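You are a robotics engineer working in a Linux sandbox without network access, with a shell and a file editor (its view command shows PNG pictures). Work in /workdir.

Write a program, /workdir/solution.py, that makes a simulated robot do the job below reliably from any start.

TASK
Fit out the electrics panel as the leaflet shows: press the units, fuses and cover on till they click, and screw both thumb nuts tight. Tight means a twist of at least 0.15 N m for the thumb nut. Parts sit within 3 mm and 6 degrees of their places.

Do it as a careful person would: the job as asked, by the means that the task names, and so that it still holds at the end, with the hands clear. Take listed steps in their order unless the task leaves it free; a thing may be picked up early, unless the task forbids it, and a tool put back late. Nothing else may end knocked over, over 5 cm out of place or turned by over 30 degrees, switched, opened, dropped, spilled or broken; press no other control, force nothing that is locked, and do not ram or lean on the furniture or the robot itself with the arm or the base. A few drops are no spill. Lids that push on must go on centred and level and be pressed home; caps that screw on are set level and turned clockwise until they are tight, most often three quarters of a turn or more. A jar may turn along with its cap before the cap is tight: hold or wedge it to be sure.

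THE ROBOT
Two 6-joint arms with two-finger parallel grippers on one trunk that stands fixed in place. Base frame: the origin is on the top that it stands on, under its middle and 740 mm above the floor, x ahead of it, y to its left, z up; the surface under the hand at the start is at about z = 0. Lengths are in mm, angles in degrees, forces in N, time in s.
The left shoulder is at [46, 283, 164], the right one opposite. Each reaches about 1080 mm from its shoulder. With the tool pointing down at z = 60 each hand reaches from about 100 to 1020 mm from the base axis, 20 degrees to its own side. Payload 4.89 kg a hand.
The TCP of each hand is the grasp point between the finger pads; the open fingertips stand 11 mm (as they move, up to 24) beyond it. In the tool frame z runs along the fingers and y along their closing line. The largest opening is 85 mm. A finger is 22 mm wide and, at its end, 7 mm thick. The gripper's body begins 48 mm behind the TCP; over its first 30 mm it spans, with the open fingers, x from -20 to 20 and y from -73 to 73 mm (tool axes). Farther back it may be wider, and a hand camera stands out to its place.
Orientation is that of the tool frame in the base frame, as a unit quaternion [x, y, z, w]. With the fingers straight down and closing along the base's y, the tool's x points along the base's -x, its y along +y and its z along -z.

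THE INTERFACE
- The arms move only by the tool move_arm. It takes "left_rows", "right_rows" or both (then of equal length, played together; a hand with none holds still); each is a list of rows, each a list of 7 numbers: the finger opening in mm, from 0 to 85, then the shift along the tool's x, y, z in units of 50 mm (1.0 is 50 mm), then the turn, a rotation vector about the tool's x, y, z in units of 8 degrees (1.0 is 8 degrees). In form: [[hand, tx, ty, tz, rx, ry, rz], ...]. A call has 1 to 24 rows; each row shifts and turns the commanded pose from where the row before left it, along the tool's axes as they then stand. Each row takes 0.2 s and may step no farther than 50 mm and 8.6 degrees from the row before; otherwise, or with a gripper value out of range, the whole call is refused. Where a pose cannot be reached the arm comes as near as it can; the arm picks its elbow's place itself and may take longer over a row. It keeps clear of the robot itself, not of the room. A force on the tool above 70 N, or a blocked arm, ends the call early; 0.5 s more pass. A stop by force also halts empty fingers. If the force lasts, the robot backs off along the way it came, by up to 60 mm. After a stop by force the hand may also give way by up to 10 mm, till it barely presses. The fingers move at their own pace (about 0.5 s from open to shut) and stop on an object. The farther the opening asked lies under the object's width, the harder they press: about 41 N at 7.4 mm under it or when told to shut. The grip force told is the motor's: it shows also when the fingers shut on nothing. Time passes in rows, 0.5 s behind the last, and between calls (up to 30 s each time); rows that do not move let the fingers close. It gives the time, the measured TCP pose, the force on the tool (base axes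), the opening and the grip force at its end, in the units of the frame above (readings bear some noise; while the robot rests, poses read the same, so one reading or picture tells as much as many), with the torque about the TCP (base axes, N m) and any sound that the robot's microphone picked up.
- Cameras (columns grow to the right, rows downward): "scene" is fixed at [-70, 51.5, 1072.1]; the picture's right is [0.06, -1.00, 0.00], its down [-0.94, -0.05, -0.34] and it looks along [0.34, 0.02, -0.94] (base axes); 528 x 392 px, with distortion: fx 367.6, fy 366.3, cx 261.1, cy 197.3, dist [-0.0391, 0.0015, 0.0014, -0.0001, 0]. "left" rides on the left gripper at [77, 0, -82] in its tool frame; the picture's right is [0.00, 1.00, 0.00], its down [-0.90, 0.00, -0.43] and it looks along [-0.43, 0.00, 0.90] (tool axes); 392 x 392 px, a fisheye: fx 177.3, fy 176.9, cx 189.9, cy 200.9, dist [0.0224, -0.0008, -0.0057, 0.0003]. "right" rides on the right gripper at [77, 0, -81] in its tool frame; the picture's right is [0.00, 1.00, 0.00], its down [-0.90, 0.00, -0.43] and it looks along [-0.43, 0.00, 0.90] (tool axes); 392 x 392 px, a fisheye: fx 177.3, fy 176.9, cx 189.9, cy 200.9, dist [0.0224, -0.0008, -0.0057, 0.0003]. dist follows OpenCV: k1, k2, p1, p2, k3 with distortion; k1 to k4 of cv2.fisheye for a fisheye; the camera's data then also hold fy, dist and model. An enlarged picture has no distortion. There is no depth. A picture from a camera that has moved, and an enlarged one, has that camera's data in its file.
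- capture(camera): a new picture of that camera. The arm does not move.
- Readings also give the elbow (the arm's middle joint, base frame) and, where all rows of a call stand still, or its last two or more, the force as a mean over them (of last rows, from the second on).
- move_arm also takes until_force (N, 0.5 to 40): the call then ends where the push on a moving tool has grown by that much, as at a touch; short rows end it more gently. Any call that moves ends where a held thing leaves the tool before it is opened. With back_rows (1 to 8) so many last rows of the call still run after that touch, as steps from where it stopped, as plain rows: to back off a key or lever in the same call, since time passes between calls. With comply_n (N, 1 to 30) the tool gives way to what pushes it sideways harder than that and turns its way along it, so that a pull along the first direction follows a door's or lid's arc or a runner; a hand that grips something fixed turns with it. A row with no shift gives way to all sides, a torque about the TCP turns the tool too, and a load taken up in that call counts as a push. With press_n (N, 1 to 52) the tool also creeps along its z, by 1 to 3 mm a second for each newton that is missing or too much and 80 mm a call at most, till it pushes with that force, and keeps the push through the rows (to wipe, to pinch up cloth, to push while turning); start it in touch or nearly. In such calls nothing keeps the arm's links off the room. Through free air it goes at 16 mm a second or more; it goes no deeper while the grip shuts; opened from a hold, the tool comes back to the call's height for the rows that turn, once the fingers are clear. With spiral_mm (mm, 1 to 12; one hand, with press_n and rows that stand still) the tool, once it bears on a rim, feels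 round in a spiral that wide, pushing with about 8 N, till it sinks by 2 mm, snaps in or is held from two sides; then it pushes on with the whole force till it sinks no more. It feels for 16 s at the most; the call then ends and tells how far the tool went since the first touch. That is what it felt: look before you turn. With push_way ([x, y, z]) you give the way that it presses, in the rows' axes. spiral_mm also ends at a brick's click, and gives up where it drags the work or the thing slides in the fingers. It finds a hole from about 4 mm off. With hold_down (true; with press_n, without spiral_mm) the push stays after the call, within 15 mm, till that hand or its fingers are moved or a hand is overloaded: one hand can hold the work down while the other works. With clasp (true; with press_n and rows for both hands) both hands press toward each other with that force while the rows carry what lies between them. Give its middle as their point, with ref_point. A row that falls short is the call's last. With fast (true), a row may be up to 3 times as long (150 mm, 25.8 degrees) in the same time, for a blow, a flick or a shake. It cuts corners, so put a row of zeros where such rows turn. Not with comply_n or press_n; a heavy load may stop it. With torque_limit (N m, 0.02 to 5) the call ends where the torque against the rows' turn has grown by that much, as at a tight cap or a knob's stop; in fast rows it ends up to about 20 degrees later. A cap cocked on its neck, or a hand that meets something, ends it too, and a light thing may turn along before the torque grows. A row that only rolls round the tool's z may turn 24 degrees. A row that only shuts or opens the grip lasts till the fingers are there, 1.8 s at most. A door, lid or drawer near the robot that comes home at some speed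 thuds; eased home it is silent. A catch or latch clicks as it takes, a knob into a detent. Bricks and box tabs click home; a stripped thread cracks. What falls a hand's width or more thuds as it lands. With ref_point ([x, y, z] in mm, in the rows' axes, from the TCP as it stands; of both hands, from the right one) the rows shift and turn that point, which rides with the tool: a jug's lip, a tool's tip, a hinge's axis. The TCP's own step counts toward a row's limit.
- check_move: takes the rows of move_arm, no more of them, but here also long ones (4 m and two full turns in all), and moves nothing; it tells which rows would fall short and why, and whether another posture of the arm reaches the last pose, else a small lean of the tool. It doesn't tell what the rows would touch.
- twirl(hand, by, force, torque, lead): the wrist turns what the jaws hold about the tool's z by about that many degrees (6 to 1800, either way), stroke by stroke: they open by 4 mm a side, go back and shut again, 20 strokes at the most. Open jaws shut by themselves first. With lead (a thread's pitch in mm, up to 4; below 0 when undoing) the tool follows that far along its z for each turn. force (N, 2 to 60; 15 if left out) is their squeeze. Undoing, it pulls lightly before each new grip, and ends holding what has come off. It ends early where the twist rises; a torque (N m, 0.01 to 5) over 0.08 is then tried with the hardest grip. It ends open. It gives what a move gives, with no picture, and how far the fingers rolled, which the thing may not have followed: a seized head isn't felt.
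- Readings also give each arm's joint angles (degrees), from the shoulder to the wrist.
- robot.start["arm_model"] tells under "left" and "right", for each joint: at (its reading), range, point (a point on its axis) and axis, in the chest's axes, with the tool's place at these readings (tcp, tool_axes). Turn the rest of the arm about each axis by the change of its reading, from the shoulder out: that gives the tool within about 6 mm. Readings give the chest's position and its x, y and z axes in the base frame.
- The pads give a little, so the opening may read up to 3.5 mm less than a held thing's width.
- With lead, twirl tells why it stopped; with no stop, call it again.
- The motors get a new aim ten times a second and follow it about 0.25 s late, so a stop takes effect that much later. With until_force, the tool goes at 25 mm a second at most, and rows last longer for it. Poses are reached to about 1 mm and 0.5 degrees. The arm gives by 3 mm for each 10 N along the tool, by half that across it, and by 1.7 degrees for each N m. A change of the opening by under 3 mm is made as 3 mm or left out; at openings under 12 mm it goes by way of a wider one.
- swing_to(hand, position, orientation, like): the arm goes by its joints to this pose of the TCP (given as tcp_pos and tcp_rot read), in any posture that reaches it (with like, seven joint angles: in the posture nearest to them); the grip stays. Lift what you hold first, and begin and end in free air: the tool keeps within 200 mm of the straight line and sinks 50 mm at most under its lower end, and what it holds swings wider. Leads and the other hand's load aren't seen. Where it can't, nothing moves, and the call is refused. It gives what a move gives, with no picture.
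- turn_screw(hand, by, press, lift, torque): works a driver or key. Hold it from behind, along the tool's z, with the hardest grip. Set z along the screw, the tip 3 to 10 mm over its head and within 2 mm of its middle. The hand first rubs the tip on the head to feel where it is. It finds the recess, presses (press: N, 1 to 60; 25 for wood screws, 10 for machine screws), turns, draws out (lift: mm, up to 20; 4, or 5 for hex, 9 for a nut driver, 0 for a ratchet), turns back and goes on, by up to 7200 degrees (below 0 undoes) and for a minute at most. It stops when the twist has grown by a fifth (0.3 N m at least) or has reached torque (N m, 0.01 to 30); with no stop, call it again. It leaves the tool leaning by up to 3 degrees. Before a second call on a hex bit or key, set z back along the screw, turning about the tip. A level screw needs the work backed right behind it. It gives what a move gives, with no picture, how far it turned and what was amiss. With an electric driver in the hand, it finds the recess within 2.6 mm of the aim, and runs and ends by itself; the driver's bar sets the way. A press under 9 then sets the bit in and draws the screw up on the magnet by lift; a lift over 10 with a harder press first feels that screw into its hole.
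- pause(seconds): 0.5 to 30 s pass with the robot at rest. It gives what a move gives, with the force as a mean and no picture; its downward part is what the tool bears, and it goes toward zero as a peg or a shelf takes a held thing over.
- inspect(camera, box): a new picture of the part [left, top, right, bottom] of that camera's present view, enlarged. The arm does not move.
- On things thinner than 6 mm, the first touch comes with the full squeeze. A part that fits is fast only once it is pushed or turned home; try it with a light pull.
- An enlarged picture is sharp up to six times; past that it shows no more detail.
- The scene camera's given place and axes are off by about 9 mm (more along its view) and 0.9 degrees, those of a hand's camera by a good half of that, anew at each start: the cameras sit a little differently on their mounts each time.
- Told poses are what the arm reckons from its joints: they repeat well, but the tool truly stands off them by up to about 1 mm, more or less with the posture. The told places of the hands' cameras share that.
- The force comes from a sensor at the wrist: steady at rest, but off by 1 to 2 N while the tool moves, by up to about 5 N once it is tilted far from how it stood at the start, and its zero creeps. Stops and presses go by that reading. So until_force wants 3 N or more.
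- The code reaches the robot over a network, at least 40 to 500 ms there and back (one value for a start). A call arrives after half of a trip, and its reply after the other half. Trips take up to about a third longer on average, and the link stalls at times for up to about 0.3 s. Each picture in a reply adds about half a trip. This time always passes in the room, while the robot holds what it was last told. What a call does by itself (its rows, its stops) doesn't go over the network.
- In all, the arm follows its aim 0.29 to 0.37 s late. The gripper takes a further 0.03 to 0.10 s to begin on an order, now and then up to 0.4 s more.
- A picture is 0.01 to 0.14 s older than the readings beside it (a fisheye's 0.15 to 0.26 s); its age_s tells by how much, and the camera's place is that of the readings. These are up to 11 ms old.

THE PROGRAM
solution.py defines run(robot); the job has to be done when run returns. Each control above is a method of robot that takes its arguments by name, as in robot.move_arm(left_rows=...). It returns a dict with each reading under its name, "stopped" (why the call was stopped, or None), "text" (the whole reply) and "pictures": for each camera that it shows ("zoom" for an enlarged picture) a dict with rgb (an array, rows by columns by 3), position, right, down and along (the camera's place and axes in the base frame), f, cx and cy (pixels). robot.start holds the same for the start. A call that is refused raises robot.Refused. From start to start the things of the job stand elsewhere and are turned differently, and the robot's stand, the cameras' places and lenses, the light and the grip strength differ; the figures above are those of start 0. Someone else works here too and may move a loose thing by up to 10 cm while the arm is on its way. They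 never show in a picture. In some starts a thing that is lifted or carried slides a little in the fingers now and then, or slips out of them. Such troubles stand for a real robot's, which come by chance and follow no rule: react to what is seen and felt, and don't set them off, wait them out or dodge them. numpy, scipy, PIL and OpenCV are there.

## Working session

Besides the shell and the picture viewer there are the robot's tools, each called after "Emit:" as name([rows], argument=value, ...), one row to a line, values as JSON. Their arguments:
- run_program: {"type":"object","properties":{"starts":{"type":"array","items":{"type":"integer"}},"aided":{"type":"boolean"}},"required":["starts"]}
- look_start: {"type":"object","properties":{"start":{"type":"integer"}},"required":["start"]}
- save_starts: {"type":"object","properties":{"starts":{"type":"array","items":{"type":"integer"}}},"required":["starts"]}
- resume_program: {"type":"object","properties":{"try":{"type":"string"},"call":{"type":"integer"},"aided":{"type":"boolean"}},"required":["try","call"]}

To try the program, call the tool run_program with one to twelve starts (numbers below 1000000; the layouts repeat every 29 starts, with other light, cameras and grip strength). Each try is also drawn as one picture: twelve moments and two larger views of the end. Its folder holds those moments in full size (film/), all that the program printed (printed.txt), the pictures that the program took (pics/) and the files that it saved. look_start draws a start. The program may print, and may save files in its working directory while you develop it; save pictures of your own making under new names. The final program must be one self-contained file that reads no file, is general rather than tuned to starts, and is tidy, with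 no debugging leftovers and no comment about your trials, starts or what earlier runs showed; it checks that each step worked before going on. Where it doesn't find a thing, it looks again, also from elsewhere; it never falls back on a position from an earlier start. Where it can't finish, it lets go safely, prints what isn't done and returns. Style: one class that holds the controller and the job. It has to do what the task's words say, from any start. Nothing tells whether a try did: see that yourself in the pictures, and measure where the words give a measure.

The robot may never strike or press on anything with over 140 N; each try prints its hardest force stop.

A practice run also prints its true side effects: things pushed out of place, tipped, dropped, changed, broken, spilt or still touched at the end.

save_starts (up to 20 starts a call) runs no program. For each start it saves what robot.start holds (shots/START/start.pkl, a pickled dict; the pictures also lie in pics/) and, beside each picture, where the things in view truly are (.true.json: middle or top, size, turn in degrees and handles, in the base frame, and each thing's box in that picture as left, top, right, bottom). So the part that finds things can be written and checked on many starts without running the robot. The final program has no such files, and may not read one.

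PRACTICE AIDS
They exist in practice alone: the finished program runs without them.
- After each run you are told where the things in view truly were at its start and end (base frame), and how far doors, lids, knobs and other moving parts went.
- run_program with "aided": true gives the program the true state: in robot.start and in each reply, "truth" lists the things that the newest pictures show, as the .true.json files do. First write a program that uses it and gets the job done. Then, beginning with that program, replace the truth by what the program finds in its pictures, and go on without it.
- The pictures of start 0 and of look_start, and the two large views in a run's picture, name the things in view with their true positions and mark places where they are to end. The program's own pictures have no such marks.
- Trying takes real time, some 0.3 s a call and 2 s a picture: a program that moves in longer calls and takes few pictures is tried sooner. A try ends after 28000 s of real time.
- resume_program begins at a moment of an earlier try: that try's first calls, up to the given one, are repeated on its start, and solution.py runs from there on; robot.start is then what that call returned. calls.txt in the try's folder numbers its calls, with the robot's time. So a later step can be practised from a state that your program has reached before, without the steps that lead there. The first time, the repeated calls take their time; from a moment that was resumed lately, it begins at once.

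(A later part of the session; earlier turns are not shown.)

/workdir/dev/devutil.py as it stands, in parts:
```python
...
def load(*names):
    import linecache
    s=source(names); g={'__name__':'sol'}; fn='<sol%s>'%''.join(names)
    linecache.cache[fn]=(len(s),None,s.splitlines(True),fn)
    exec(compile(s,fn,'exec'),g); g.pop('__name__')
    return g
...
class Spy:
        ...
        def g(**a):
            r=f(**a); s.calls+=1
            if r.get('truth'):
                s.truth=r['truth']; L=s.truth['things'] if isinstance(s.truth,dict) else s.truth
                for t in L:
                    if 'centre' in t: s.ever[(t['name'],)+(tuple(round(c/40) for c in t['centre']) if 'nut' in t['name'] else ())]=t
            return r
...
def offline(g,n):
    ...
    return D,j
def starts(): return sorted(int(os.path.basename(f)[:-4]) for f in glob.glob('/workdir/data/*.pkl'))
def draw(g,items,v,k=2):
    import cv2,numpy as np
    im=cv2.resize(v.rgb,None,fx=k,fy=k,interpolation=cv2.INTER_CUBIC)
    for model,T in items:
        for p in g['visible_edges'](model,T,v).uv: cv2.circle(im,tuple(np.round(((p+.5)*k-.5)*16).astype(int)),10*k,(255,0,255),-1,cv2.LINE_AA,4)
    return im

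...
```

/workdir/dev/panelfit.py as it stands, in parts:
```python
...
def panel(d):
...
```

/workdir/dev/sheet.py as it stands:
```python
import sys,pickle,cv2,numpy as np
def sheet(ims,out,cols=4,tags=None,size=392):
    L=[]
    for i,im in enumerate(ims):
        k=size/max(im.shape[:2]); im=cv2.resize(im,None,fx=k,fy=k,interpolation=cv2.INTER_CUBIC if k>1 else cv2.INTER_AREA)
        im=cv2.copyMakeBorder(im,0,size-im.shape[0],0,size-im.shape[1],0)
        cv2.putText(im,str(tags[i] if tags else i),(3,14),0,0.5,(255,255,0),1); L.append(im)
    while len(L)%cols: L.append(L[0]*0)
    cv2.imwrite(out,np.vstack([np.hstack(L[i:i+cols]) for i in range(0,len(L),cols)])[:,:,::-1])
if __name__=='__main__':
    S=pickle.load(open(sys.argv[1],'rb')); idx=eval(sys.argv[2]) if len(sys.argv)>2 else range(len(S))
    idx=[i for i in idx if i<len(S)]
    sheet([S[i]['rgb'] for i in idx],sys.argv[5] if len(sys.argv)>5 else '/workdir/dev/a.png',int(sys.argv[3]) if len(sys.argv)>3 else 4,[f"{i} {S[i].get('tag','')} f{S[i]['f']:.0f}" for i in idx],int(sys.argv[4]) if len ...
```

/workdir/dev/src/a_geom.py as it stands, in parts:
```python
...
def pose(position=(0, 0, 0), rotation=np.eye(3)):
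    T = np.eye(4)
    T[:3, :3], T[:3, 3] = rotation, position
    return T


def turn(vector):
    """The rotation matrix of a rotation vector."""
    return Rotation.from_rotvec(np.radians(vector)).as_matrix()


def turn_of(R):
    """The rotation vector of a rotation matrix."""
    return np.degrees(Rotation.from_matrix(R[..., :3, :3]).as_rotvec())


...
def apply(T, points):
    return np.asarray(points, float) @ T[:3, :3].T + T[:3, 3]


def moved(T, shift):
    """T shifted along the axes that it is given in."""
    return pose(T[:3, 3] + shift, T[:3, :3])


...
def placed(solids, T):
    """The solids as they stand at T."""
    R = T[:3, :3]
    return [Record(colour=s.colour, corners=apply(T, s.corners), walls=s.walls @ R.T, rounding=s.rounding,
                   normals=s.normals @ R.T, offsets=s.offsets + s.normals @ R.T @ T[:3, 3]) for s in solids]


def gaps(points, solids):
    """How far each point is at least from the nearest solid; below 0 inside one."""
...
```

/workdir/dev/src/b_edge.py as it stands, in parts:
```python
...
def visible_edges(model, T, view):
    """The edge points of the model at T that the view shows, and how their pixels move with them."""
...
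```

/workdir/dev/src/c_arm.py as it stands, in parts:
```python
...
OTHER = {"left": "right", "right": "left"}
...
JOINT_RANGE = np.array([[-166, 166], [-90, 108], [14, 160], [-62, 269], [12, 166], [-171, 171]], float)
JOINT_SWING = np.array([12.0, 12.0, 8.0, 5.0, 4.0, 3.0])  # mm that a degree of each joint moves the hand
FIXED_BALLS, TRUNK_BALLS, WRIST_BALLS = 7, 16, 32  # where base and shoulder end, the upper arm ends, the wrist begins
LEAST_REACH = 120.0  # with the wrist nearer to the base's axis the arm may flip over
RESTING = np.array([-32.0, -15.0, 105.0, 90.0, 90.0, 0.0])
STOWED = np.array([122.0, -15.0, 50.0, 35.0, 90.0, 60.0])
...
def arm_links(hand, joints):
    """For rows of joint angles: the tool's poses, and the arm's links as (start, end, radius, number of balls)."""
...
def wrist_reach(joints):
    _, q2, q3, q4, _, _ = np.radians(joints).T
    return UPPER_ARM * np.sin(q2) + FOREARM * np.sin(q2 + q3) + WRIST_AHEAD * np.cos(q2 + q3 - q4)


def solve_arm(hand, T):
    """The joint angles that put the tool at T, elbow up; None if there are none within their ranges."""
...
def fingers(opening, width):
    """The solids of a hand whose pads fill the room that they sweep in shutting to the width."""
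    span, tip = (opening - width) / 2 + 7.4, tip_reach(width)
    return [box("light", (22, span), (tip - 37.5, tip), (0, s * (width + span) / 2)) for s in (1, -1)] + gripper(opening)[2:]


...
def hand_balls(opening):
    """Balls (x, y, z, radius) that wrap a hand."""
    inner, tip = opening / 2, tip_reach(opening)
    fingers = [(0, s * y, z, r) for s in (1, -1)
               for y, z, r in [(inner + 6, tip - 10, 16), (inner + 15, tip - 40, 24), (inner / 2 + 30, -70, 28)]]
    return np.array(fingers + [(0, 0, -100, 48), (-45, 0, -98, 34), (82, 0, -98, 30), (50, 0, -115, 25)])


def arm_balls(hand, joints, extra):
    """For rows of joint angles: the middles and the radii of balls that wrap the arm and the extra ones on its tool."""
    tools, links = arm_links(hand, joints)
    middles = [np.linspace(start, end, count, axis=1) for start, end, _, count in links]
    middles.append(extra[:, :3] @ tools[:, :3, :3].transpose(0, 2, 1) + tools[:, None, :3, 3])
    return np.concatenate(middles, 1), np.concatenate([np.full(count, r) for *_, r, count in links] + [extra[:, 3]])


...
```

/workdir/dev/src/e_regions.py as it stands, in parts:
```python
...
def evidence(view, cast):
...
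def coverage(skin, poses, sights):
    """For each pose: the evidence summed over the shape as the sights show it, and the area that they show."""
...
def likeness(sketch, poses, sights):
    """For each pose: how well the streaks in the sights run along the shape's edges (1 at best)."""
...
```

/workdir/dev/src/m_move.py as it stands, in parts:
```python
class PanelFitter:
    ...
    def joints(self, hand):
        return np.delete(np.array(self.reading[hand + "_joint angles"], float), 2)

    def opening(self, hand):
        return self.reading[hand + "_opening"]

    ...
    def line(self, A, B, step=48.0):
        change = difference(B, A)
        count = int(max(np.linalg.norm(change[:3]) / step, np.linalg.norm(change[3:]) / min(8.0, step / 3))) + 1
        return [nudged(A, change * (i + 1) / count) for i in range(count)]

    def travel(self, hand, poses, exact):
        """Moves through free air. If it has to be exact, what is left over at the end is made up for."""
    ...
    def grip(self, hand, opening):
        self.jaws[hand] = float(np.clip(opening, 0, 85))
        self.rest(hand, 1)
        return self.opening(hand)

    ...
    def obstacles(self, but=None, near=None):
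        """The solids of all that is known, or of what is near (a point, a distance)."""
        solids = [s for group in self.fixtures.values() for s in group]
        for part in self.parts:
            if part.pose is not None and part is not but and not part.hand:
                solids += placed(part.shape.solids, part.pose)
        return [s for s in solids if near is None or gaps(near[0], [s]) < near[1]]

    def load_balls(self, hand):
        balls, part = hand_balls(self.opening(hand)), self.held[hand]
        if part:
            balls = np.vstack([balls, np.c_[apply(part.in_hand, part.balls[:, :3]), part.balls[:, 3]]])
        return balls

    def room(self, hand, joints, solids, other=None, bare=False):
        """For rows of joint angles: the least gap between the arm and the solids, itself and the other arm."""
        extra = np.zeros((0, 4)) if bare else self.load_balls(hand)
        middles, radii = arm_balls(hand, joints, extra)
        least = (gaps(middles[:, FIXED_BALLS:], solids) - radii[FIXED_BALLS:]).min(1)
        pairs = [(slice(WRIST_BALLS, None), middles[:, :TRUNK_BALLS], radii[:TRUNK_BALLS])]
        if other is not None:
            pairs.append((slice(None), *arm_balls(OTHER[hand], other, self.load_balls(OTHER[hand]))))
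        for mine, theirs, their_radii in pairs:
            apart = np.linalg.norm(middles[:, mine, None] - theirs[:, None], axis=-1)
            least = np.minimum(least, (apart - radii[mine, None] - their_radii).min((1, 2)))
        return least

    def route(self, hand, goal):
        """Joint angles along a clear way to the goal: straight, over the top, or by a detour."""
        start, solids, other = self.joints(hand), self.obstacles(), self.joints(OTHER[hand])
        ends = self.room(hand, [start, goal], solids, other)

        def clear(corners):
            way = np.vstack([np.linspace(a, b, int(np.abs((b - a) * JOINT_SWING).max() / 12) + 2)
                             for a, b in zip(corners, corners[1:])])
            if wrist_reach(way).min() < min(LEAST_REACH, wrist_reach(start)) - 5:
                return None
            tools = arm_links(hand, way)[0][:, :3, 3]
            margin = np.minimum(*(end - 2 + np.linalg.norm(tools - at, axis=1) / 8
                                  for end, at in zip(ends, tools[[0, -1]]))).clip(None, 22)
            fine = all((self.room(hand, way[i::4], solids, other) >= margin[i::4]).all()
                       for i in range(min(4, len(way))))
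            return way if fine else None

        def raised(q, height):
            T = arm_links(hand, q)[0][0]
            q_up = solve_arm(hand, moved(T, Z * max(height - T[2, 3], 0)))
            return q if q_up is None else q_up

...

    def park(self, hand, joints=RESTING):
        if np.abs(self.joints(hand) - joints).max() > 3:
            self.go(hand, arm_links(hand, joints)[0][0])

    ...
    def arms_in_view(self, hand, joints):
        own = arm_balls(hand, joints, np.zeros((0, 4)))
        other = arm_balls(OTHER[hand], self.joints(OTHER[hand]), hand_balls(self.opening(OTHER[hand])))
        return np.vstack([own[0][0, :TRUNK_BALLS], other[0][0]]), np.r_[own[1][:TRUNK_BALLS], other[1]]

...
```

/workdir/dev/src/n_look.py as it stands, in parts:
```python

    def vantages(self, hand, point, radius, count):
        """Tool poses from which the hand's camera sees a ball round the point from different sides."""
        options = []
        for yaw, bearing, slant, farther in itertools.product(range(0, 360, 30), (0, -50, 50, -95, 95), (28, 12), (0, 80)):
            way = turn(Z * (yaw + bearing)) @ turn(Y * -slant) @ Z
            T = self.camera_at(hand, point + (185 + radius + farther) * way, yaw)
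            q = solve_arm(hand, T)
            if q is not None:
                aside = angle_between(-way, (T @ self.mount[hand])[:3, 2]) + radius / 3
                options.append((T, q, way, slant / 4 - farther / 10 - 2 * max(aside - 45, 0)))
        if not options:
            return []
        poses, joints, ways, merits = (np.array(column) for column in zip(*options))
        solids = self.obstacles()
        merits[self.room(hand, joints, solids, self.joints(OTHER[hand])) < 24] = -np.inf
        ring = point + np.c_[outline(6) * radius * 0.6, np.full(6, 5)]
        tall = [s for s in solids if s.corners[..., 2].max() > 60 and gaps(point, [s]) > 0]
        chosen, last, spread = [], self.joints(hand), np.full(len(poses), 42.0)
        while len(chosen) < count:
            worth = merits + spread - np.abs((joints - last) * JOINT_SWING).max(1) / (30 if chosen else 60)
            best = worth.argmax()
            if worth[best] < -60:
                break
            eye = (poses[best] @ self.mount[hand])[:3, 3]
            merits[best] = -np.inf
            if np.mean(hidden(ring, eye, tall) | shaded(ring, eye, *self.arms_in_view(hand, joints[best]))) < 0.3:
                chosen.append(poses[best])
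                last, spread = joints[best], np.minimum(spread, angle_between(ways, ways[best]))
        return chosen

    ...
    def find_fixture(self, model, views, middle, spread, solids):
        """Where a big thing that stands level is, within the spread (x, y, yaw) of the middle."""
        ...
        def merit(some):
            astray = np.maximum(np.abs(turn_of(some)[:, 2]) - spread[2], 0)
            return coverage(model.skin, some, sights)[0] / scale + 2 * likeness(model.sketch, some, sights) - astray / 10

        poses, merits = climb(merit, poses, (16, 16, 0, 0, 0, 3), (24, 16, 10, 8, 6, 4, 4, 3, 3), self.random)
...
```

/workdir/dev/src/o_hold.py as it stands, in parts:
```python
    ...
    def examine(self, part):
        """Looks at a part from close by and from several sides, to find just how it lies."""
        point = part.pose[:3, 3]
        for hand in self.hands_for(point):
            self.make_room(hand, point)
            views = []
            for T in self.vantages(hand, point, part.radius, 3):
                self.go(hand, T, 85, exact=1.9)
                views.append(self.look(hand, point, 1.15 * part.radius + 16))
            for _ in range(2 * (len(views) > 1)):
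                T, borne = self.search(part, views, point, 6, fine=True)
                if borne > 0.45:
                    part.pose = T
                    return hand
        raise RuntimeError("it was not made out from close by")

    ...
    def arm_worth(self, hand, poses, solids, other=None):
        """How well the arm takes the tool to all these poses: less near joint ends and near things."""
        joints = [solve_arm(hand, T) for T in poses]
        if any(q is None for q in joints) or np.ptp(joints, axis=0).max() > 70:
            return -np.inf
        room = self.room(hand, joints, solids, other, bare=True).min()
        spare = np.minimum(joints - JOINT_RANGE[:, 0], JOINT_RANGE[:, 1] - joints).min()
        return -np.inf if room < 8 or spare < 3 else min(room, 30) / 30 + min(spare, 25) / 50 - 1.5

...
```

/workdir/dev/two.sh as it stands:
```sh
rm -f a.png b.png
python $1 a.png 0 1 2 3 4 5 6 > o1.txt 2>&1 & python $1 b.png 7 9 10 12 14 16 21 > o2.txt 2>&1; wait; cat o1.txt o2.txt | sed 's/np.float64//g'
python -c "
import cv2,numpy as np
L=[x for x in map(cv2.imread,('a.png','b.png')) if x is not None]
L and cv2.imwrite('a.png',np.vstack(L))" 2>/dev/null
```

```bash
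cd /workdir/dev; python - <<'E'
s=open('src/m_move.py').read()
a=s.index("    def load_balls("); b=s.index("    def park(")
s=s[:a]+'''    def load_balls(self, hand):
        balls, part = hand_balls(self.opening(hand)), self.held[hand]
        if part:
            balls = np.vstack([balls, np.c_[apply(part.in_hand, part.balls[:, :3]), part.balls[:, 3]]])
        return balls

    def room(self, hand, joints, balls, solids, other=None):
        """For rows of joint angles: the least gap from the arm and the balls on its tool to the solids, itself and the other arm."""
        middles, radii = arm_balls(hand, joints, balls)
        least = (gaps(middles[:, FIXED_BALLS:], solids) - radii[FIXED_BALLS:]).min(1)
        pairs = [(slice(WRIST_BALLS, None), middles[:, :TRUNK_BALLS], radii[:TRUNK_BALLS])]
        if other is not None:
            pairs.append((slice(None), *arm_balls(OTHER[hand], other, self.load_balls(OTHER[hand]))))
        for mine, theirs, their_radii in pairs:
            apart = np.linalg.norm(middles[:, mine, None] - theirs[:, None], axis=-1)
            least = np.minimum(least, (apart - radii[mine, None] - their_radii).min((1, 2)))
        return least

    def route(self, hand, goal):
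        """Joint angles along a clear way to the goal: above all loose things, over the top, or by a detour."""
        start, around = self.joints(hand), (self.load_balls(hand), self.obstacles(), self.joints(OTHER[hand]))
        ends = self.room(hand, [start, goal], *around)

        def clear(corners, wanted):
            way = np.vstack([np.linspace(a, b, int(np.abs((b - a) * JOINT_SWING).max() / 12) + 2)
                             for a, b in zip(corners, corners[1:])])
            tools = arm_links(hand, way)[0][:, :3, 3]
            margin = np.minimum(*(end - 2 + np.linalg.norm(tools - at, axis=1) / 8
                                  for end, at in zip(ends, tools[[0, -1]]))).clip(None, wanted)
            fine = wrist_reach(way).min() >= min(LEAST_REACH, wrist_reach(start)) - 5 and all(
                (self.room(hand, way[i::4], *around) >= margin[i::4]).all() for i in range(4))
            return way if fine else None

        def raised(q, height):
            T = arm_links(hand, q)[0][0]
            q_up = solve_arm(hand, moved(T, Z * max(height - T[2, 3], 0)))
            return q if q_up is None else q_up

        def tries():
            for height in (TRAVEL_HEIGHT, 190, 250, 330, 450):
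                yield [start, raised(start, height), raised(goal, height), goal], 22
            for spread in np.linspace(5, 45, 160):
                ups = [raised(q, self.random.uniform(TRAVEL_HEIGHT, 400)) for q in (start, goal)]
                detour = ups[0] + (ups[1] - ups[0]) * self.random.random(6) + self.random.normal(0, spread, 6) * self.random.random()
                yield [start, ups[0], detour.clip(*JOINT_RANGE.T), ups[1], goal], np.interp(spread, (15, 35), (22, 8))

        return next((way for way in itertools.starmap(clear, tries()) if way is not None), None)

    def go(self, hand, T, opening=None, exact=4.0):
        """Takes the tool to T by a clear way, and then sets the fingers."""
        goal = solve_arm(hand, T)
        way = None if goal is None else self.route(hand, goal)
        if way is None:
            raise RuntimeError(f"there is no clear way for the {hand} hand")
        poses, last = [], self.aim[hand]
        tools = list(arm_links(hand, way)[0][:-1]) + [T]
        for here, ahead in zip(tools, tools[1:]):
            if len(self.line(last, ahead)) > 1:
                poses += self.line(last, here)
                last = here
        self.travel(hand, poses + self.line(last, T), exact)
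        if opening not in (None, self.jaws[hand]):
            self.grip(hand, opening)

'''+s[b:]
open('src/m_move.py','w').write(s)
s=open('src/c_arm.py').read()
s=s.replace("RESTING = ","TRAVEL_HEIGHT = 135.0  # clears any loose thing, wherever it may have been moved\nNO_BALLS = np.zeros((0, 4))\nRESTING = ")
open('src/c_arm.py','w').write(s)
s=open('src/m_move.py').read()
s=s.replace("arm_balls(hand, joints, np.zeros((0, 4)))","arm_balls(hand, joints, NO_BALLS)")
open('src/m_move.py','w').write(s)
s=open('src/o_hold.py').read()
s=s.replace("self.room(hand, joints, solids, other, bare=True)","self.room(hand, joints, NO_BALLS, solids, other)")
s=s.replace("self.vantages(hand, point, part.radius, 3)","self.vantages(hand, point, part.radius, 3, part)")
open('src/o_hold.py','w').write(s)
s=open('src/n_look.py').read()
s=s.replace("def vantages(self, hand, point, radius, count):","def vantages(self, hand, point, radius, count, part):")
s=s.replace("(185 + radius + farther)","(225 + radius / 2 + farther)")
s=s.replace('''        solids = self.obstacles()
        merits[self.room(hand, joints, solids, self.joints(OTHER[hand])) < 24] = -np.inf''','''        merits[self.room(hand, joints, hand_balls(85), self.obstacles(), self.joints(OTHER[hand])) < 24] = -np.inf''')
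s=s.replace("tall = [s for s in solids if s.corners[..., 2].max() > 60 and gaps(point, [s]) > 0]","tall = [s for s in self.obstacles(but=part) if s.corners[..., 2].max() > 60]")
s=s.replace('''            astray = np.maximum(np.abs(turn_of(some)[:, 2]) - spread[2], 0)
            return coverage(model.skin, some, sights)[0] / scale + 2 * likeness(model.sketch, some, sights) - astray / 10
''','''            astray = (np.abs(np.c_[some[:, :2, 3] - middle[:2], turn_of(some)[:, 2]]) - spread).clip(0).sum(1)
            return coverage(model.skin, some, sights)[0] / scale + 2 * likeness(model.sketch, some, sights) - astray / 10
''')
open('src/n_look.py','w').write(s)
s=open('devutil.py').read()
s=s.replace('''def starts()''','''def offline2(g,n):
    import numpy as np
    if not os.path.exists(f'/workdir/data2/{n}.pkl'):
        D,j=offline(g,n); D['survey']=[v for v in D['survey'] if v.f>150]; return D,j
    D=pickle.load(open(f'/workdir/data2/{n}.pkl','rb')); j=g['PanelFitter'].__new__(g['PanelFitter'])
    j.random=np.random.default_rng(0); j.told_mount=D['told']; j.mount=D['mount']; j.panel=D['panel']; j.parts=g['new_parts'](); j.fixtures={'room':g['ROOM']+g['STAND']}
    j.cast={h:g['colour_cast']([v for v in D['survey'] if v.hand==h]) for h in g['HANDS']}
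    return D,j
def starts()''')
open('devutil.py','w').write(s)
E
cat > t_leaf.py <<'E'
from devutil import *
G=load(); globals().update(G); np.set_printoptions(suppress=True,precision=1,linewidth=200)
for n in map(int,sys.argv[2:]):
    D,j=offline2(G,n); T={t['name']:t for t in D['truth']}; V=D['survey']
    P=j.panel['right']; S=placed(PANEL.solids+BOARD,P)
    L,q=j.find_fixture(LEAFLET_FOOT,V,apply(P,(166,10,0)),(16,70,4),S); t=T['electrics leaflet']
    print(f"{n} leaf {L[:2,3]-t['centre'][:2]} {turn_of(L)[2]-90-t['yaw']:.1f} q{q:.2f}",[round(v.f) for v in V if v.f<150])
E
sed -i 's/0 1 2 3 4 5 6 >/0 1 2 3 4 5 6 7 9 >/; s/b.png 7 9 10 12 14 16 21/b.png 10 12 14 15 16 17 19 21/' two.sh; sh two.sh t_leaf.py
```

```text
0 leaf [-75.1  -9. ] -4.1 q1.08 []
1 leaf [-92.2   0. ] 0.7 q1.05 []
2 leaf [-88.9  -6.2] 1.2 q1.14 []
3 leaf [-91.8  -2.5] 0.1 q1.08 []
4 leaf [-93.8   0.9] 0.3 q1.19 []
5 leaf [-75.9   5.6] -2.6 q0.99 []
6 leaf [-92.7 -13.3] 0.4 q1.10 []
7 leaf [-93.9  -2.9] 0.5 q0.91 []
9 leaf [-89.3  -2. ] 1.1 q1.22 []
10 leaf [-90.9  -7. ] 0.4 q1.04 []
12 leaf [-91.2  -2.3] 1.7 q1.16 []
14 leaf [-91.1  -3. ] 1.3 q1.15 []
15 leaf [-93.7  -0.5] 0.1 q1.18 []
16 leaf [-89.9  -1.2] 1.0 q1.20 []
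17 leaf [-93.6  -2.8] 0.4 q1.00 []
19 leaf [-78.3  -0.2] -3.4 q1.06 []
21 leaf [-94.1  -4.9] -0.2 q1.20 []
```

```bash
cd /workdir/dev; cat > t_leaf2.py <<'E'
from devutil import *
from sheet import sheet
G=load(); globals().update(G); ims=[]
for n in (19,5):
    D,j=offline2(G,n); T={t['name']:t for t in D['truth']}; V=D['survey']; t=T['electrics leaflet']
    L=pose((t['centre'][0]-97,t['centre'][1],0),turn(Z*(t['yaw']+90)))
    v=max(V,key=lambda v:len(visible_edges(LEAFLET_FOOT,L,v).uv))
    ims+=[draw(G,[(LEAFLET_FOOT,L)],v),np.uint8(127+127*evidence(v,j.cast[v.hand])[1])[...,None].repeat(3,2)]
sheet(ims,'a.png',4,size=390)
E
python t_leaf2.py
```

```text
(no output)
```

View /workdir/dev/a.png

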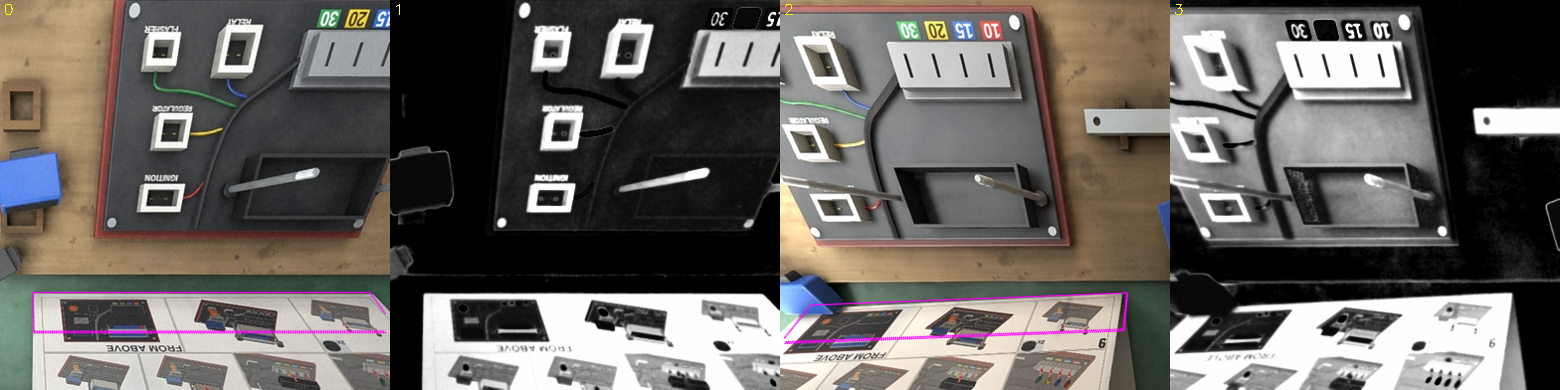

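```bash
cd /workdir; ls; ls dev dev/src; wc -l dev/src/*.py; cat dev/src/a_geom.py dev/src/b_edge.py
```

```text
data
data2
dev
pics
runs
shots
solution.py
start0
dev:
__pycache__
a.png
ba0.py
ba1.py
c.png
dev0.py
devutil.py
gather.py
he0.pkl
kin.py
lg.sh
lib0.py
m0.png
m1.png
m2.png
m3.png
m4.png
mont.py
o1.txt
o2.txt
ov.py
panel.pkl
panelfit.py
shapes0.py
sheet.py
src
t_cal.py
t_col0.py
t_dims.py
t_ev.py
t_fix.py
t_fix2.py
t_grip.py
t_grip2.py
t_guard.py
t_init.py
t_label.py
t_leaf.py
t_leaf2.py
t_ortho.py
t_pad.py
t_q.py
t_search.py
t_show.py
t_show2.py
t_spot.py
t_stand.py
t_stud.py
t_train.py
t_tray.py
t_tri.py
truth.py
truth.txt
two.sh

dev/src:
a_geom.py
b_edge.py
c_arm.py
d_things.py
e_regions.py
f_grasp.py
m_move.py
n_look.py
o_hold.py
p_fit.py
  262 dev/src/a_geom.py
  112 dev/src/b_edge.py
  163 dev/src/c_arm.py
  109 dev/src/d_things.py
  152 dev/src/e_regions.py
   66 dev/src/f_grasp.py
  206 dev/src/m_move.py
  196 dev/src/n_look.py
  236 dev/src/o_hold.py
  118 dev/src/p_fit.py
 1620 total
import itertools
from types import SimpleNamespace as Record

import cv2
import numpy as np
from scipy.optimize import least_squares
from scipy.spatial.transform import Rotation

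# ----------------------------------------------------------------------------
# Poses. Lengths are in mm, angles in degrees, poses are 4 x 4 matrices.
# ----------------------------------------------------------------------------

X, Y, Z = np.eye(3)


def unit(v):
    v = np.asarray(v, float)
    return v / np.maximum(np.linalg.norm(v, axis=-1, keepdims=True), 1e-9)


def pose(position=(0, 0, 0), rotation=np.eye(3)):
    T = np.eye(4)
    T[:3, :3], T[:3, 3] = rotation, position
    return T


def turn(vector):
    """The rotation matrix of a rotation vector."""
    return Rotation.from_rotvec(np.radians(vector)).as_matrix()


def turn_of(R):
    """The rotation vector of a rotation matrix."""
    return np.degrees(Rotation.from_matrix(R[..., :3, :3]).as_rotvec())


def angle_between(a, b):
    return np.degrees(np.arccos(np.clip(np.sum(unit(a) * unit(b), -1), -1, 1)))


def frame(position, z, x):
    """The pose with this z axis whose x axis is nearest to the given one."""
    z = unit(z)
    y = unit(np.cross(z, x))
    return pose(position, np.column_stack([np.cross(y, z), y, z]))


def inverse(T):
    return pose(-T[:3, :3].T @ T[:3, 3], T[:3, :3].T)


def apply(T, points):
    return np.asarray(points, float) @ T[:3, :3].T + T[:3, 3]


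def moved(T, shift):
    """T shifted along the axes that it is given in."""
    return pose(T[:3, 3] + shift, T[:3, :3])


def nudged(T, step):
    """T shifted by step[:3] and turned about its own origin by step[3:]."""
    return pose(T[:3, 3] + step[:3], turn(step[3:]) @ T[:3, :3])


def difference(A, B):
    """The step that takes B to A."""
    return np.r_[A[:3, 3] - B[:3, 3], turn_of(A[:3, :3] @ B[:3, :3].T)]


def between(A, B, share):
    return nudged(A, difference(B, A) * share)


def backed(T, distance):
    """The tool's pose that far back along its fingers."""
    return moved(T, -distance * T[:3, 2])


def pointing_down(position, yaw=0.0):
    return pose(position, turn(Z * yaw) @ np.diag([-1.0, 1.0, -1.0]))


# ----------------------------------------------------------------------------
# Shapes. Everything is made of convex solids and of flat marks on them.
# ----------------------------------------------------------------------------


COLOURS = ("dark", "light", "blue", "red", "orange", "yellow", "green", "mat", "wood")
DIRECTIONS = np.array([[np.sqrt(1 - z * z) * np.cos(2.4 * i), np.sqrt(1 - z * z) * np.sin(2.4 * i), z]
                       for i, z in enumerate(np.linspace(-0.99, 0.99, 100))])


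def outline(sides):
    if sides == 4:
        return np.array([[1.0, 1], [-1, 1], [-1, -1], [1, -1]])
    angles = np.arange(sides) * 2 * np.pi / sides
    return np.column_stack([np.cos(angles), np.sin(angles)])


def solid(colour, rings, at=(0, 0), sides=4, rounding=0.0):
    """A convex solid through level rings (z, size along x, size along y), bottom to top."""
    low, high = rings[0][0] + rounding, rings[-1][0] - rounding
    corners = np.array([
        np.c_[at + outline(sides) * (np.array(size) / 2 - rounding), np.full(sides, np.clip(z, low, high))]
        for z, *size in rings])
    walls = unit(np.cross(np.roll(corners, -1, 1)[:-1] - corners[:-1], corners[1:] - corners[:-1]))
    normals = np.vstack([walls.reshape(-1, 3), -Z, Z])
    offsets = (corners.reshape(-1, 3) @ normals.T).max(0) + rounding
    return Record(colour=colour, corners=corners, walls=walls, rounding=rounding, normals=normals, offsets=offsets)


def box(colour, size, z, at=(0, 0), rounding=0.0):
    return solid(colour, [(z[0], *size), (z[1], *size)], at, 4, rounding)


def drum(colour, diameter, z, at=(0, 0), rounding=0.0, sides=20):
    return solid(colour, [(z[0], diameter, diameter), (z[1], diameter, diameter)], at, sides, rounding)


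def mark(size, z, at=(0, 0), sides=4, facing=1, colour=None):
    """A label or the rim of a hole on a level face."""
    return Record(corners=np.c_[at + outline(sides) * np.array(size) / 2, np.full(sides, z)],
                  normal=Z * facing, colour=colour)


def placed(solids, T):
    """The solids as they stand at T."""
    R = T[:3, :3]
    return [Record(colour=s.colour, corners=apply(T, s.corners), walls=s.walls @ R.T, rounding=s.rounding,
                   normals=s.normals @ R.T, offsets=s.offsets + s.normals @ R.T @ T[:3, 3]) for s in solids]


def gaps(points, solids):
    """How far each point is at least from the nearest solid; below 0 inside one."""
    if not solids:
        return np.full(points.shape[:-1], np.inf)
    firsts = np.cumsum([0] + [len(s.offsets) for s in solids[:-1]])
    heights = points @ np.vstack([s.normals for s in solids]).T - np.concatenate([s.offsets for s in solids])
    return np.maximum.reduceat(heights, firsts, axis=-1).min(-1)


def separation(solids, poses, others):
    """For each pose of the solids: how far they are at least from the others."""
    def beyond(faces, T, bodies):
        normals, corners = np.vstack([s.normals for s in faces]), [s.corners.reshape(-1, 3) for s in bodies]
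        rise = np.float32(normals @ T[:, :3]) @ np.float32(np.c_[np.vstack(corners), np.ones(sum(map(len, corners)))].T)
        rise = np.minimum.reduceat(rise, np.cumsum([0] + [len(c) for c in corners[:-1]]), axis=2)
        rise -= np.concatenate([s.offsets for s in faces])[:, None] + [s.rounding for s in bodies]
        return np.maximum.reduceat(rise, np.cumsum([0] + [len(s.offsets) for s in faces[:-1]]), axis=1)

    if not others or not len(poses):
        return np.full(len(poses), np.inf)
    return np.concatenate([np.maximum(beyond(others, T, solids), beyond(solids, np.linalg.inv(T), others).swapaxes(1, 2)).min((1, 2))
                           for T in np.array_split(poses, len(poses) // 300 + 1)])


def heights(points, solids):
    """How high the level tops of the solids are under the points; the table's is 0."""
    result = np.zeros(points.shape[:-1])
    for s in solids:
        top = s.corners[..., 2].max() + s.rounding
        if top > 0 and s.normals[:, 2].max() > 0.99:
            upright = np.abs(s.normals[:, 2]) < 0.5
            over = (points[..., :2] @ s.normals[upright, :2].T < s.offsets[upright] - 0.7).all(-1)
            result = np.maximum(result, over * top)
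    return result


def hidden(points, eye, solids, margin=-0.3):
    """Which points the solids, grown by the margin, hide from the eye."""
    result = np.zeros(len(points), bool)
    rays = eye - points
    for s in solids:
        rate = rays @ s.normals.T
        rate = np.where(np.abs(rate) < 1e-9, 1e-9, rate)
        cross = (s.offsets + margin - 0.35 * s.rounding - points @ s.normals.T) / rate
        enter = np.where(rate < 0, cross, 0).max(1)
        result |= np.maximum(enter, 0) < np.where(rate > 0, cross, 1).min(1).clip(None, 1)
    return result


def edges_of(solids, marks, step):
    """Points along all edges, with the way of the edge and the normals of the faces that meet there."""
    lines = []
    for s in solids:
        rings, sides = s.corners.shape[:2]
        faces = np.concatenate([np.tile(s.normals[-2], (1, sides, 1)), s.walls, np.tile(s.normals[-1], (1, sides, 1))])
        for r, k in itertools.product(range(rings), range(sides)):
            start = s.corners[r, k]
            lines.append((start, s.corners[r, (k + 1) % sides], faces[r, k], faces[r + 1, k], s.rounding))
            if r + 1 < rings:
                lines.append((start, s.corners[r + 1, k], s.walls[r, k - 1], s.walls[r, k], s.rounding))
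    for m in marks:
        lines += [(a, b, m.normal, m.normal, 0.0) for a, b in zip(m.corners, np.roll(m.corners, -1, 0))]
    rows = []
    for a, b, n1, n2, rounding in lines:
        count = max(1, int(np.linalg.norm(b - a) / step + 0.37))
        rows += [(a + (b - a) * (i + 0.5) / count, (b - a) / count, n1, n2, rounding) for i in range(count)]
    points, pieces, n1, n2, rounding = (np.array(column) for column in zip(*rows))
    bend = np.sum(n1 * n2, 1)
    return Record(points=points, ways=unit(pieces), lengths=np.linalg.norm(pieces, axis=1), n1=n1, n2=n2, rounding=rounding,
                  flat=bend > 0.9999, smooth=(bend > 0.9) & (bend <= 0.9999))


def edge_trust(edges, rays):
    """How much each edge counts when seen along the rays (0 if it does not show), and whether it is an outline."""
    d1, d2 = np.sum(edges.n1 * rays, -1), np.sum(edges.n2 * rays, -1)
    rim = (d1 > 0) != (d2 > 0)
    crease = (~edges.smooth & (np.minimum(d1, d2) > 0.15)) * 0.5 / (1 + edges.rounding) ** 2
    return np.where(edges.flat, d1 > 0.25, np.maximum(rim, crease)), rim


def sketch_of(solids, marks, step):
    """Edge points with the length that each stands for, seen from each of the DIRECTIONS."""
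    e = edges_of(solids, marks, step)
    points = e.points + e.rounding[:, None] * unit(e.n1 + e.n2)
    lengths = np.array([edge_trust(e, way)[0] * ~hidden(points, 1000 * way, solids) * np.linalg.norm(np.cross(e.ways, way), axis=1)
                        for way in DIRECTIONS]) * e.lengths
    used = lengths.any(0)
    return Record(points=np.float32(points[used]), ways=np.float32(e.ways[used]), lengths=np.float32(lengths[:, used]),
                  usual=lengths.sum(1).mean())


def skin_of(solids, marks, step):
    """Patches all over the outside, with their areas and colours and the directions that each can be seen from."""
    rows = []
    for s in solids:
        ends = [np.broadcast_to(ring.mean(0), ring.shape) for ring in s.corners[[0, -1]]]
        rings, sides = np.array([ends[0], *s.corners, ends[1]]), s.corners.shape[1]
        faces = [np.tile(s.normals[-2], (sides, 1)), *s.walls, np.tile(s.normals[-1], (sides, 1))]
        for r, k in itertools.product(range(len(faces)), range(sides)):
            a, b, c, d = rings[r, k - 1], rings[r, k], rings[r + 1, k - 1], rings[r + 1, k]
            up = int(np.linalg.norm(c + d - a - b) / 2 / step) + 1
            for share in (np.arange(up) + 0.5) / up:
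                left, right = a + (c - a) * share, b + (d - b) * share
                across = int(np.linalg.norm(right - left) / step) + 1
                area = np.linalg.norm(np.cross(right - left, c + d - a - b)) / (2 * up * across)
                rows += [(left + (right - left) * (i + 0.5) / across + s.rounding * faces[r][k - 1], faces[r][k - 1],
                          area * (1 + s.rounding / 10), COLOURS.index(s.colour)) for i in range(across)]
    points, normals, areas, colours = (np.array(column) for column in zip(*rows))
    for m in marks:
        inside = np.all(np.abs(points - m.corners.mean(0)) < np.ptp(m.corners, axis=0) / 2 + 0.1 * Z, axis=1)
        colours[inside] = COLOURS.index(m.colour)
    outside = gaps(points + 0.2 * normals, solids) > 0.1
    points, normals, areas, colours = points[outside], normals[outside], areas[outside], colours[outside]
    seen = [~hidden(points + 0.2 * normals, 1000 * way, solids, 0.0) for way in DIRECTIONS]
    return Record(points=points.astype(np.float32), facing=(normals * areas[:, None]).astype(np.float32),
                  colours=colours, seen=np.array(seen, np.float32))


def shape(solids, marks=(), step=2.5, patch=None, centred=False):
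    """Solids and marks with their edges and, given a patch size, their skin. A centred one is lowered by half its height."""
    if centred:
        lowering = pose(-Z * max(s.corners[..., 2].max() + s.rounding for s in solids) / 2)
        solids = placed(solids, lowering)
        marks = [Record(**{**vars(m), "corners": apply(lowering, m.corners)}) for m in marks]
    edges = edges_of(solids, marks, step)
    hull = np.vstack([s.corners.reshape(-1, 3) + s.rounding * way for s in solids for way in (*np.eye(3), *-np.eye(3))])
    return Record(solids=list(solids), edges=edges, skin=patch and skin_of(solids, marks, patch),
                  sketch=patch and sketch_of(solids, marks, patch),
                  hull=np.unique(hull.round(2), axis=0), size=np.ptp(hull, axis=0))

# ----------------------------------------------------------------------------
# Fitting shapes to the edges in pictures. A view is an enlarged picture with
# its camera's pose, its lens and the solids that may hide something in it.
# ----------------------------------------------------------------------------


def project(view, points):
    v = (points - view.camera[:3, 3]) @ view.camera[:3, :3]
    return view.centre + view.f * v[..., :2] / np.maximum(v[..., 2:], 1.0)


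def sample(image, uv):
    """The image at the pixel positions uv (rows x columns x 2)."""
    return cv2.remap(image, uv.astype(np.float32), None, cv2.INTER_LINEAR, borderMode=cv2.BORDER_REPLICATE)


def in_picture(view, uv, border=4):
    return np.all((uv > border) & (uv < np.array(view.rgb.shape[1::-1]) - 1 - border), -1)


def tone(view, blur):
    """The picture, blurred, on a scale that evens out edges in bright and in dark places."""
    if blur not in view.tones:
        view.tones[blur] = np.log(cv2.GaussianBlur(view.rgb.astype(np.float32), (0, 0), blur) + 25)
    return view.tones[blur]


def visible_edges(model, T, view):
    """The edge points of the model at T that the view shows, and how their pixels move with them."""
    e, eye = model.edges, apply(inverse(T), view.camera[:3, 3])
    rays = unit(eye - e.points)
    trust, rim = edge_trust(e, rays)
    keep = np.flatnonzero(trust)
    rim, middle = rim[keep], unit(e.n1[keep] + e.n2[keep])
    across = unit(np.cross(e.ways[keep], rays[keep]))
    across *= np.where(np.sum(across * middle, 1) < 0, -1.0, 1.0)[:, None]
    points = e.points[keep] + e.rounding[keep, None] * np.where(rim[:, None], across, middle)
    world = apply(T, points)
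    uv = project(view, world)
    seen = in_picture(view, uv) & ~hidden(points, eye, model.solids)
    seen[seen] = ~hidden(world[seen], view.camera[:3, 3], view.screens, 0.5)
    keep, rim, world, uv, across = keep[seen], rim[seen], world[seen], uv[seen], across[seen] @ T[:3, :3].T
    along = unit(project(view, world + 0.1 * e.ways[keep] @ T[:3, :3].T) - uv)
    normal = along[:, ::-1] * [1, -1]
    normal *= np.where(np.sum(normal * (project(view, world + 0.1 * across) - uv), 1) < 0, -1.0, 1.0)[:, None]
    depth = (world - view.camera[:3, 3]) @ view.camera[:3, 2]
    slope = np.c_[normal, -np.sum(normal * (uv - view.centre), 1) / view.f] @ view.camera[:3, :3].T
    return Record(index=keep, rim=rim, world=world, uv=uv, along=along, normal=normal, slope=slope,
                  scale=view.f / depth, trust=trust[keep])


def match_edges(model, T, view, reach):
    """Adds to the visible edges how far (mm) the picture's nearest edge lies from each, and how clear it is."""
    m = visible_edges(model, T, view)
    m.offset = m.clear = np.zeros(len(m.uv))
    if not len(m.uv):
        return m
    half = 12
    pitch = max(0.6, reach * np.median(m.scale) / half)
    blur = 0.8 if pitch < 1.1 else 1.4 if pitch < 2.2 else 2.4
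    steps = np.arange(-half - 2, half + 3) * pitch
    line = m.uv[:, None] + steps[:, None] * m.normal[:, None]
    lanes = [sample(tone(view, blur), line + side * 2 * blur * m.along[:, None]) for side in (-1, 0, 1)]
    profile = sum(lanes) / 3
    rise = np.linalg.norm(profile[:, 2:] - profile[:, :-2], axis=2) / (2 * pitch)
    drift = np.linalg.norm(lanes[2] - lanes[0], axis=2)[:, 1:-1] / (4 * blur)
    strength = np.maximum(rise - drift, 0) * blur
    clear = strength ** 2 / (strength ** 2 + 0.025 ** 2)
    peak = (rise[:, 1:-1] >= rise[:, :-2]) & (rise[:, 1:-1] >= rise[:, 2:])
    near = np.exp(-2 * (steps[2:-2] / (reach * m.scale[:, None])) ** 2)
    merit = peak * near * clear[:, 1:-1] * strength[:, 1:-1] ** 0.3
    best, rows = merit.argmax(1), np.arange(len(m.uv))
    a, b, c = (rise[rows, best + i] for i in range(3))
    fraction = np.clip(0.5 * (a - c) / np.minimum(a - 2 * b + c, -1e-9), -0.5, 0.5)
    m.offset = (steps[best + 2] + fraction * pitch) / m.scale
    m.clear = clear[rows, best + 1] * (merit[rows, best] > 0)
    return m


def edge_rows(m, centre):
    """How the matched offsets change with a step (shift, and turn about the centre) of the model."""
    return np.c_[m.slope, np.radians(np.cross(m.world - centre, m.slope))]


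def edge_weights(m, residual, width):
    return m.trust * m.clear / (1 + (residual / width) ** 2) ** 2


def fit_edges(model, T, views, reaches, play=0.4, slack=(10,) * 6, axes=np.eye(3), guess=None):
    """Moves the model from T, or from a better guess, onto the edges in the views. Each view may be off by about the play (mm).

    The slack tells how far T may be off, in shifts along and turns about the axes.
    Returns the pose and the share of its outline that the views bear out.
    """
    start, T, shifts = T, T if guess is None else guess, np.zeros((len(views), 3))
    axes = np.kron(np.eye(2), axes)
    hold = np.diag(np.r_[np.zeros(6), np.full(shifts.size, 1 / play ** 2)])
    hold[:6, :6] = axes @ np.diag(1 / np.square(slack)) @ axes.T
    for reach in reaches:
        matches = [match_edges(model, moved(T, shift), view, reach) for view, shift in zip(views, shifts)]
        m = Record(**{key: np.concatenate([vars(one)[key] for one in matches])
                      for key in ("offset", "clear", "trust", "rim")})
        rows = np.vstack([np.c_[edge_rows(one, T[:3, 3]), np.kron(which, one.slope)]
                          for one, which in zip(matches, np.eye(len(views)))])
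        strain, step = np.r_[difference(T, start), shifts.ravel()], np.zeros(len(hold))
        for width in (reach / 1.5, reach / 2.5, reach / 3.5):
            weighted = rows.T * edge_weights(m, m.offset - rows @ step, width) * 3 / reach ** 2
            step = np.linalg.solve(weighted @ rows + hold, weighted @ m.offset - hold @ strain)
        T, shifts = nudged(T, step[:6]), shifts + step[6:].reshape(-1, 3)
    borne = m.clear / (1 + ((m.offset - rows @ step) / (0.4 * reach)) ** 2)
    return T, np.sum(borne * m.trust) / (np.sum(m.trust) + 3)
```

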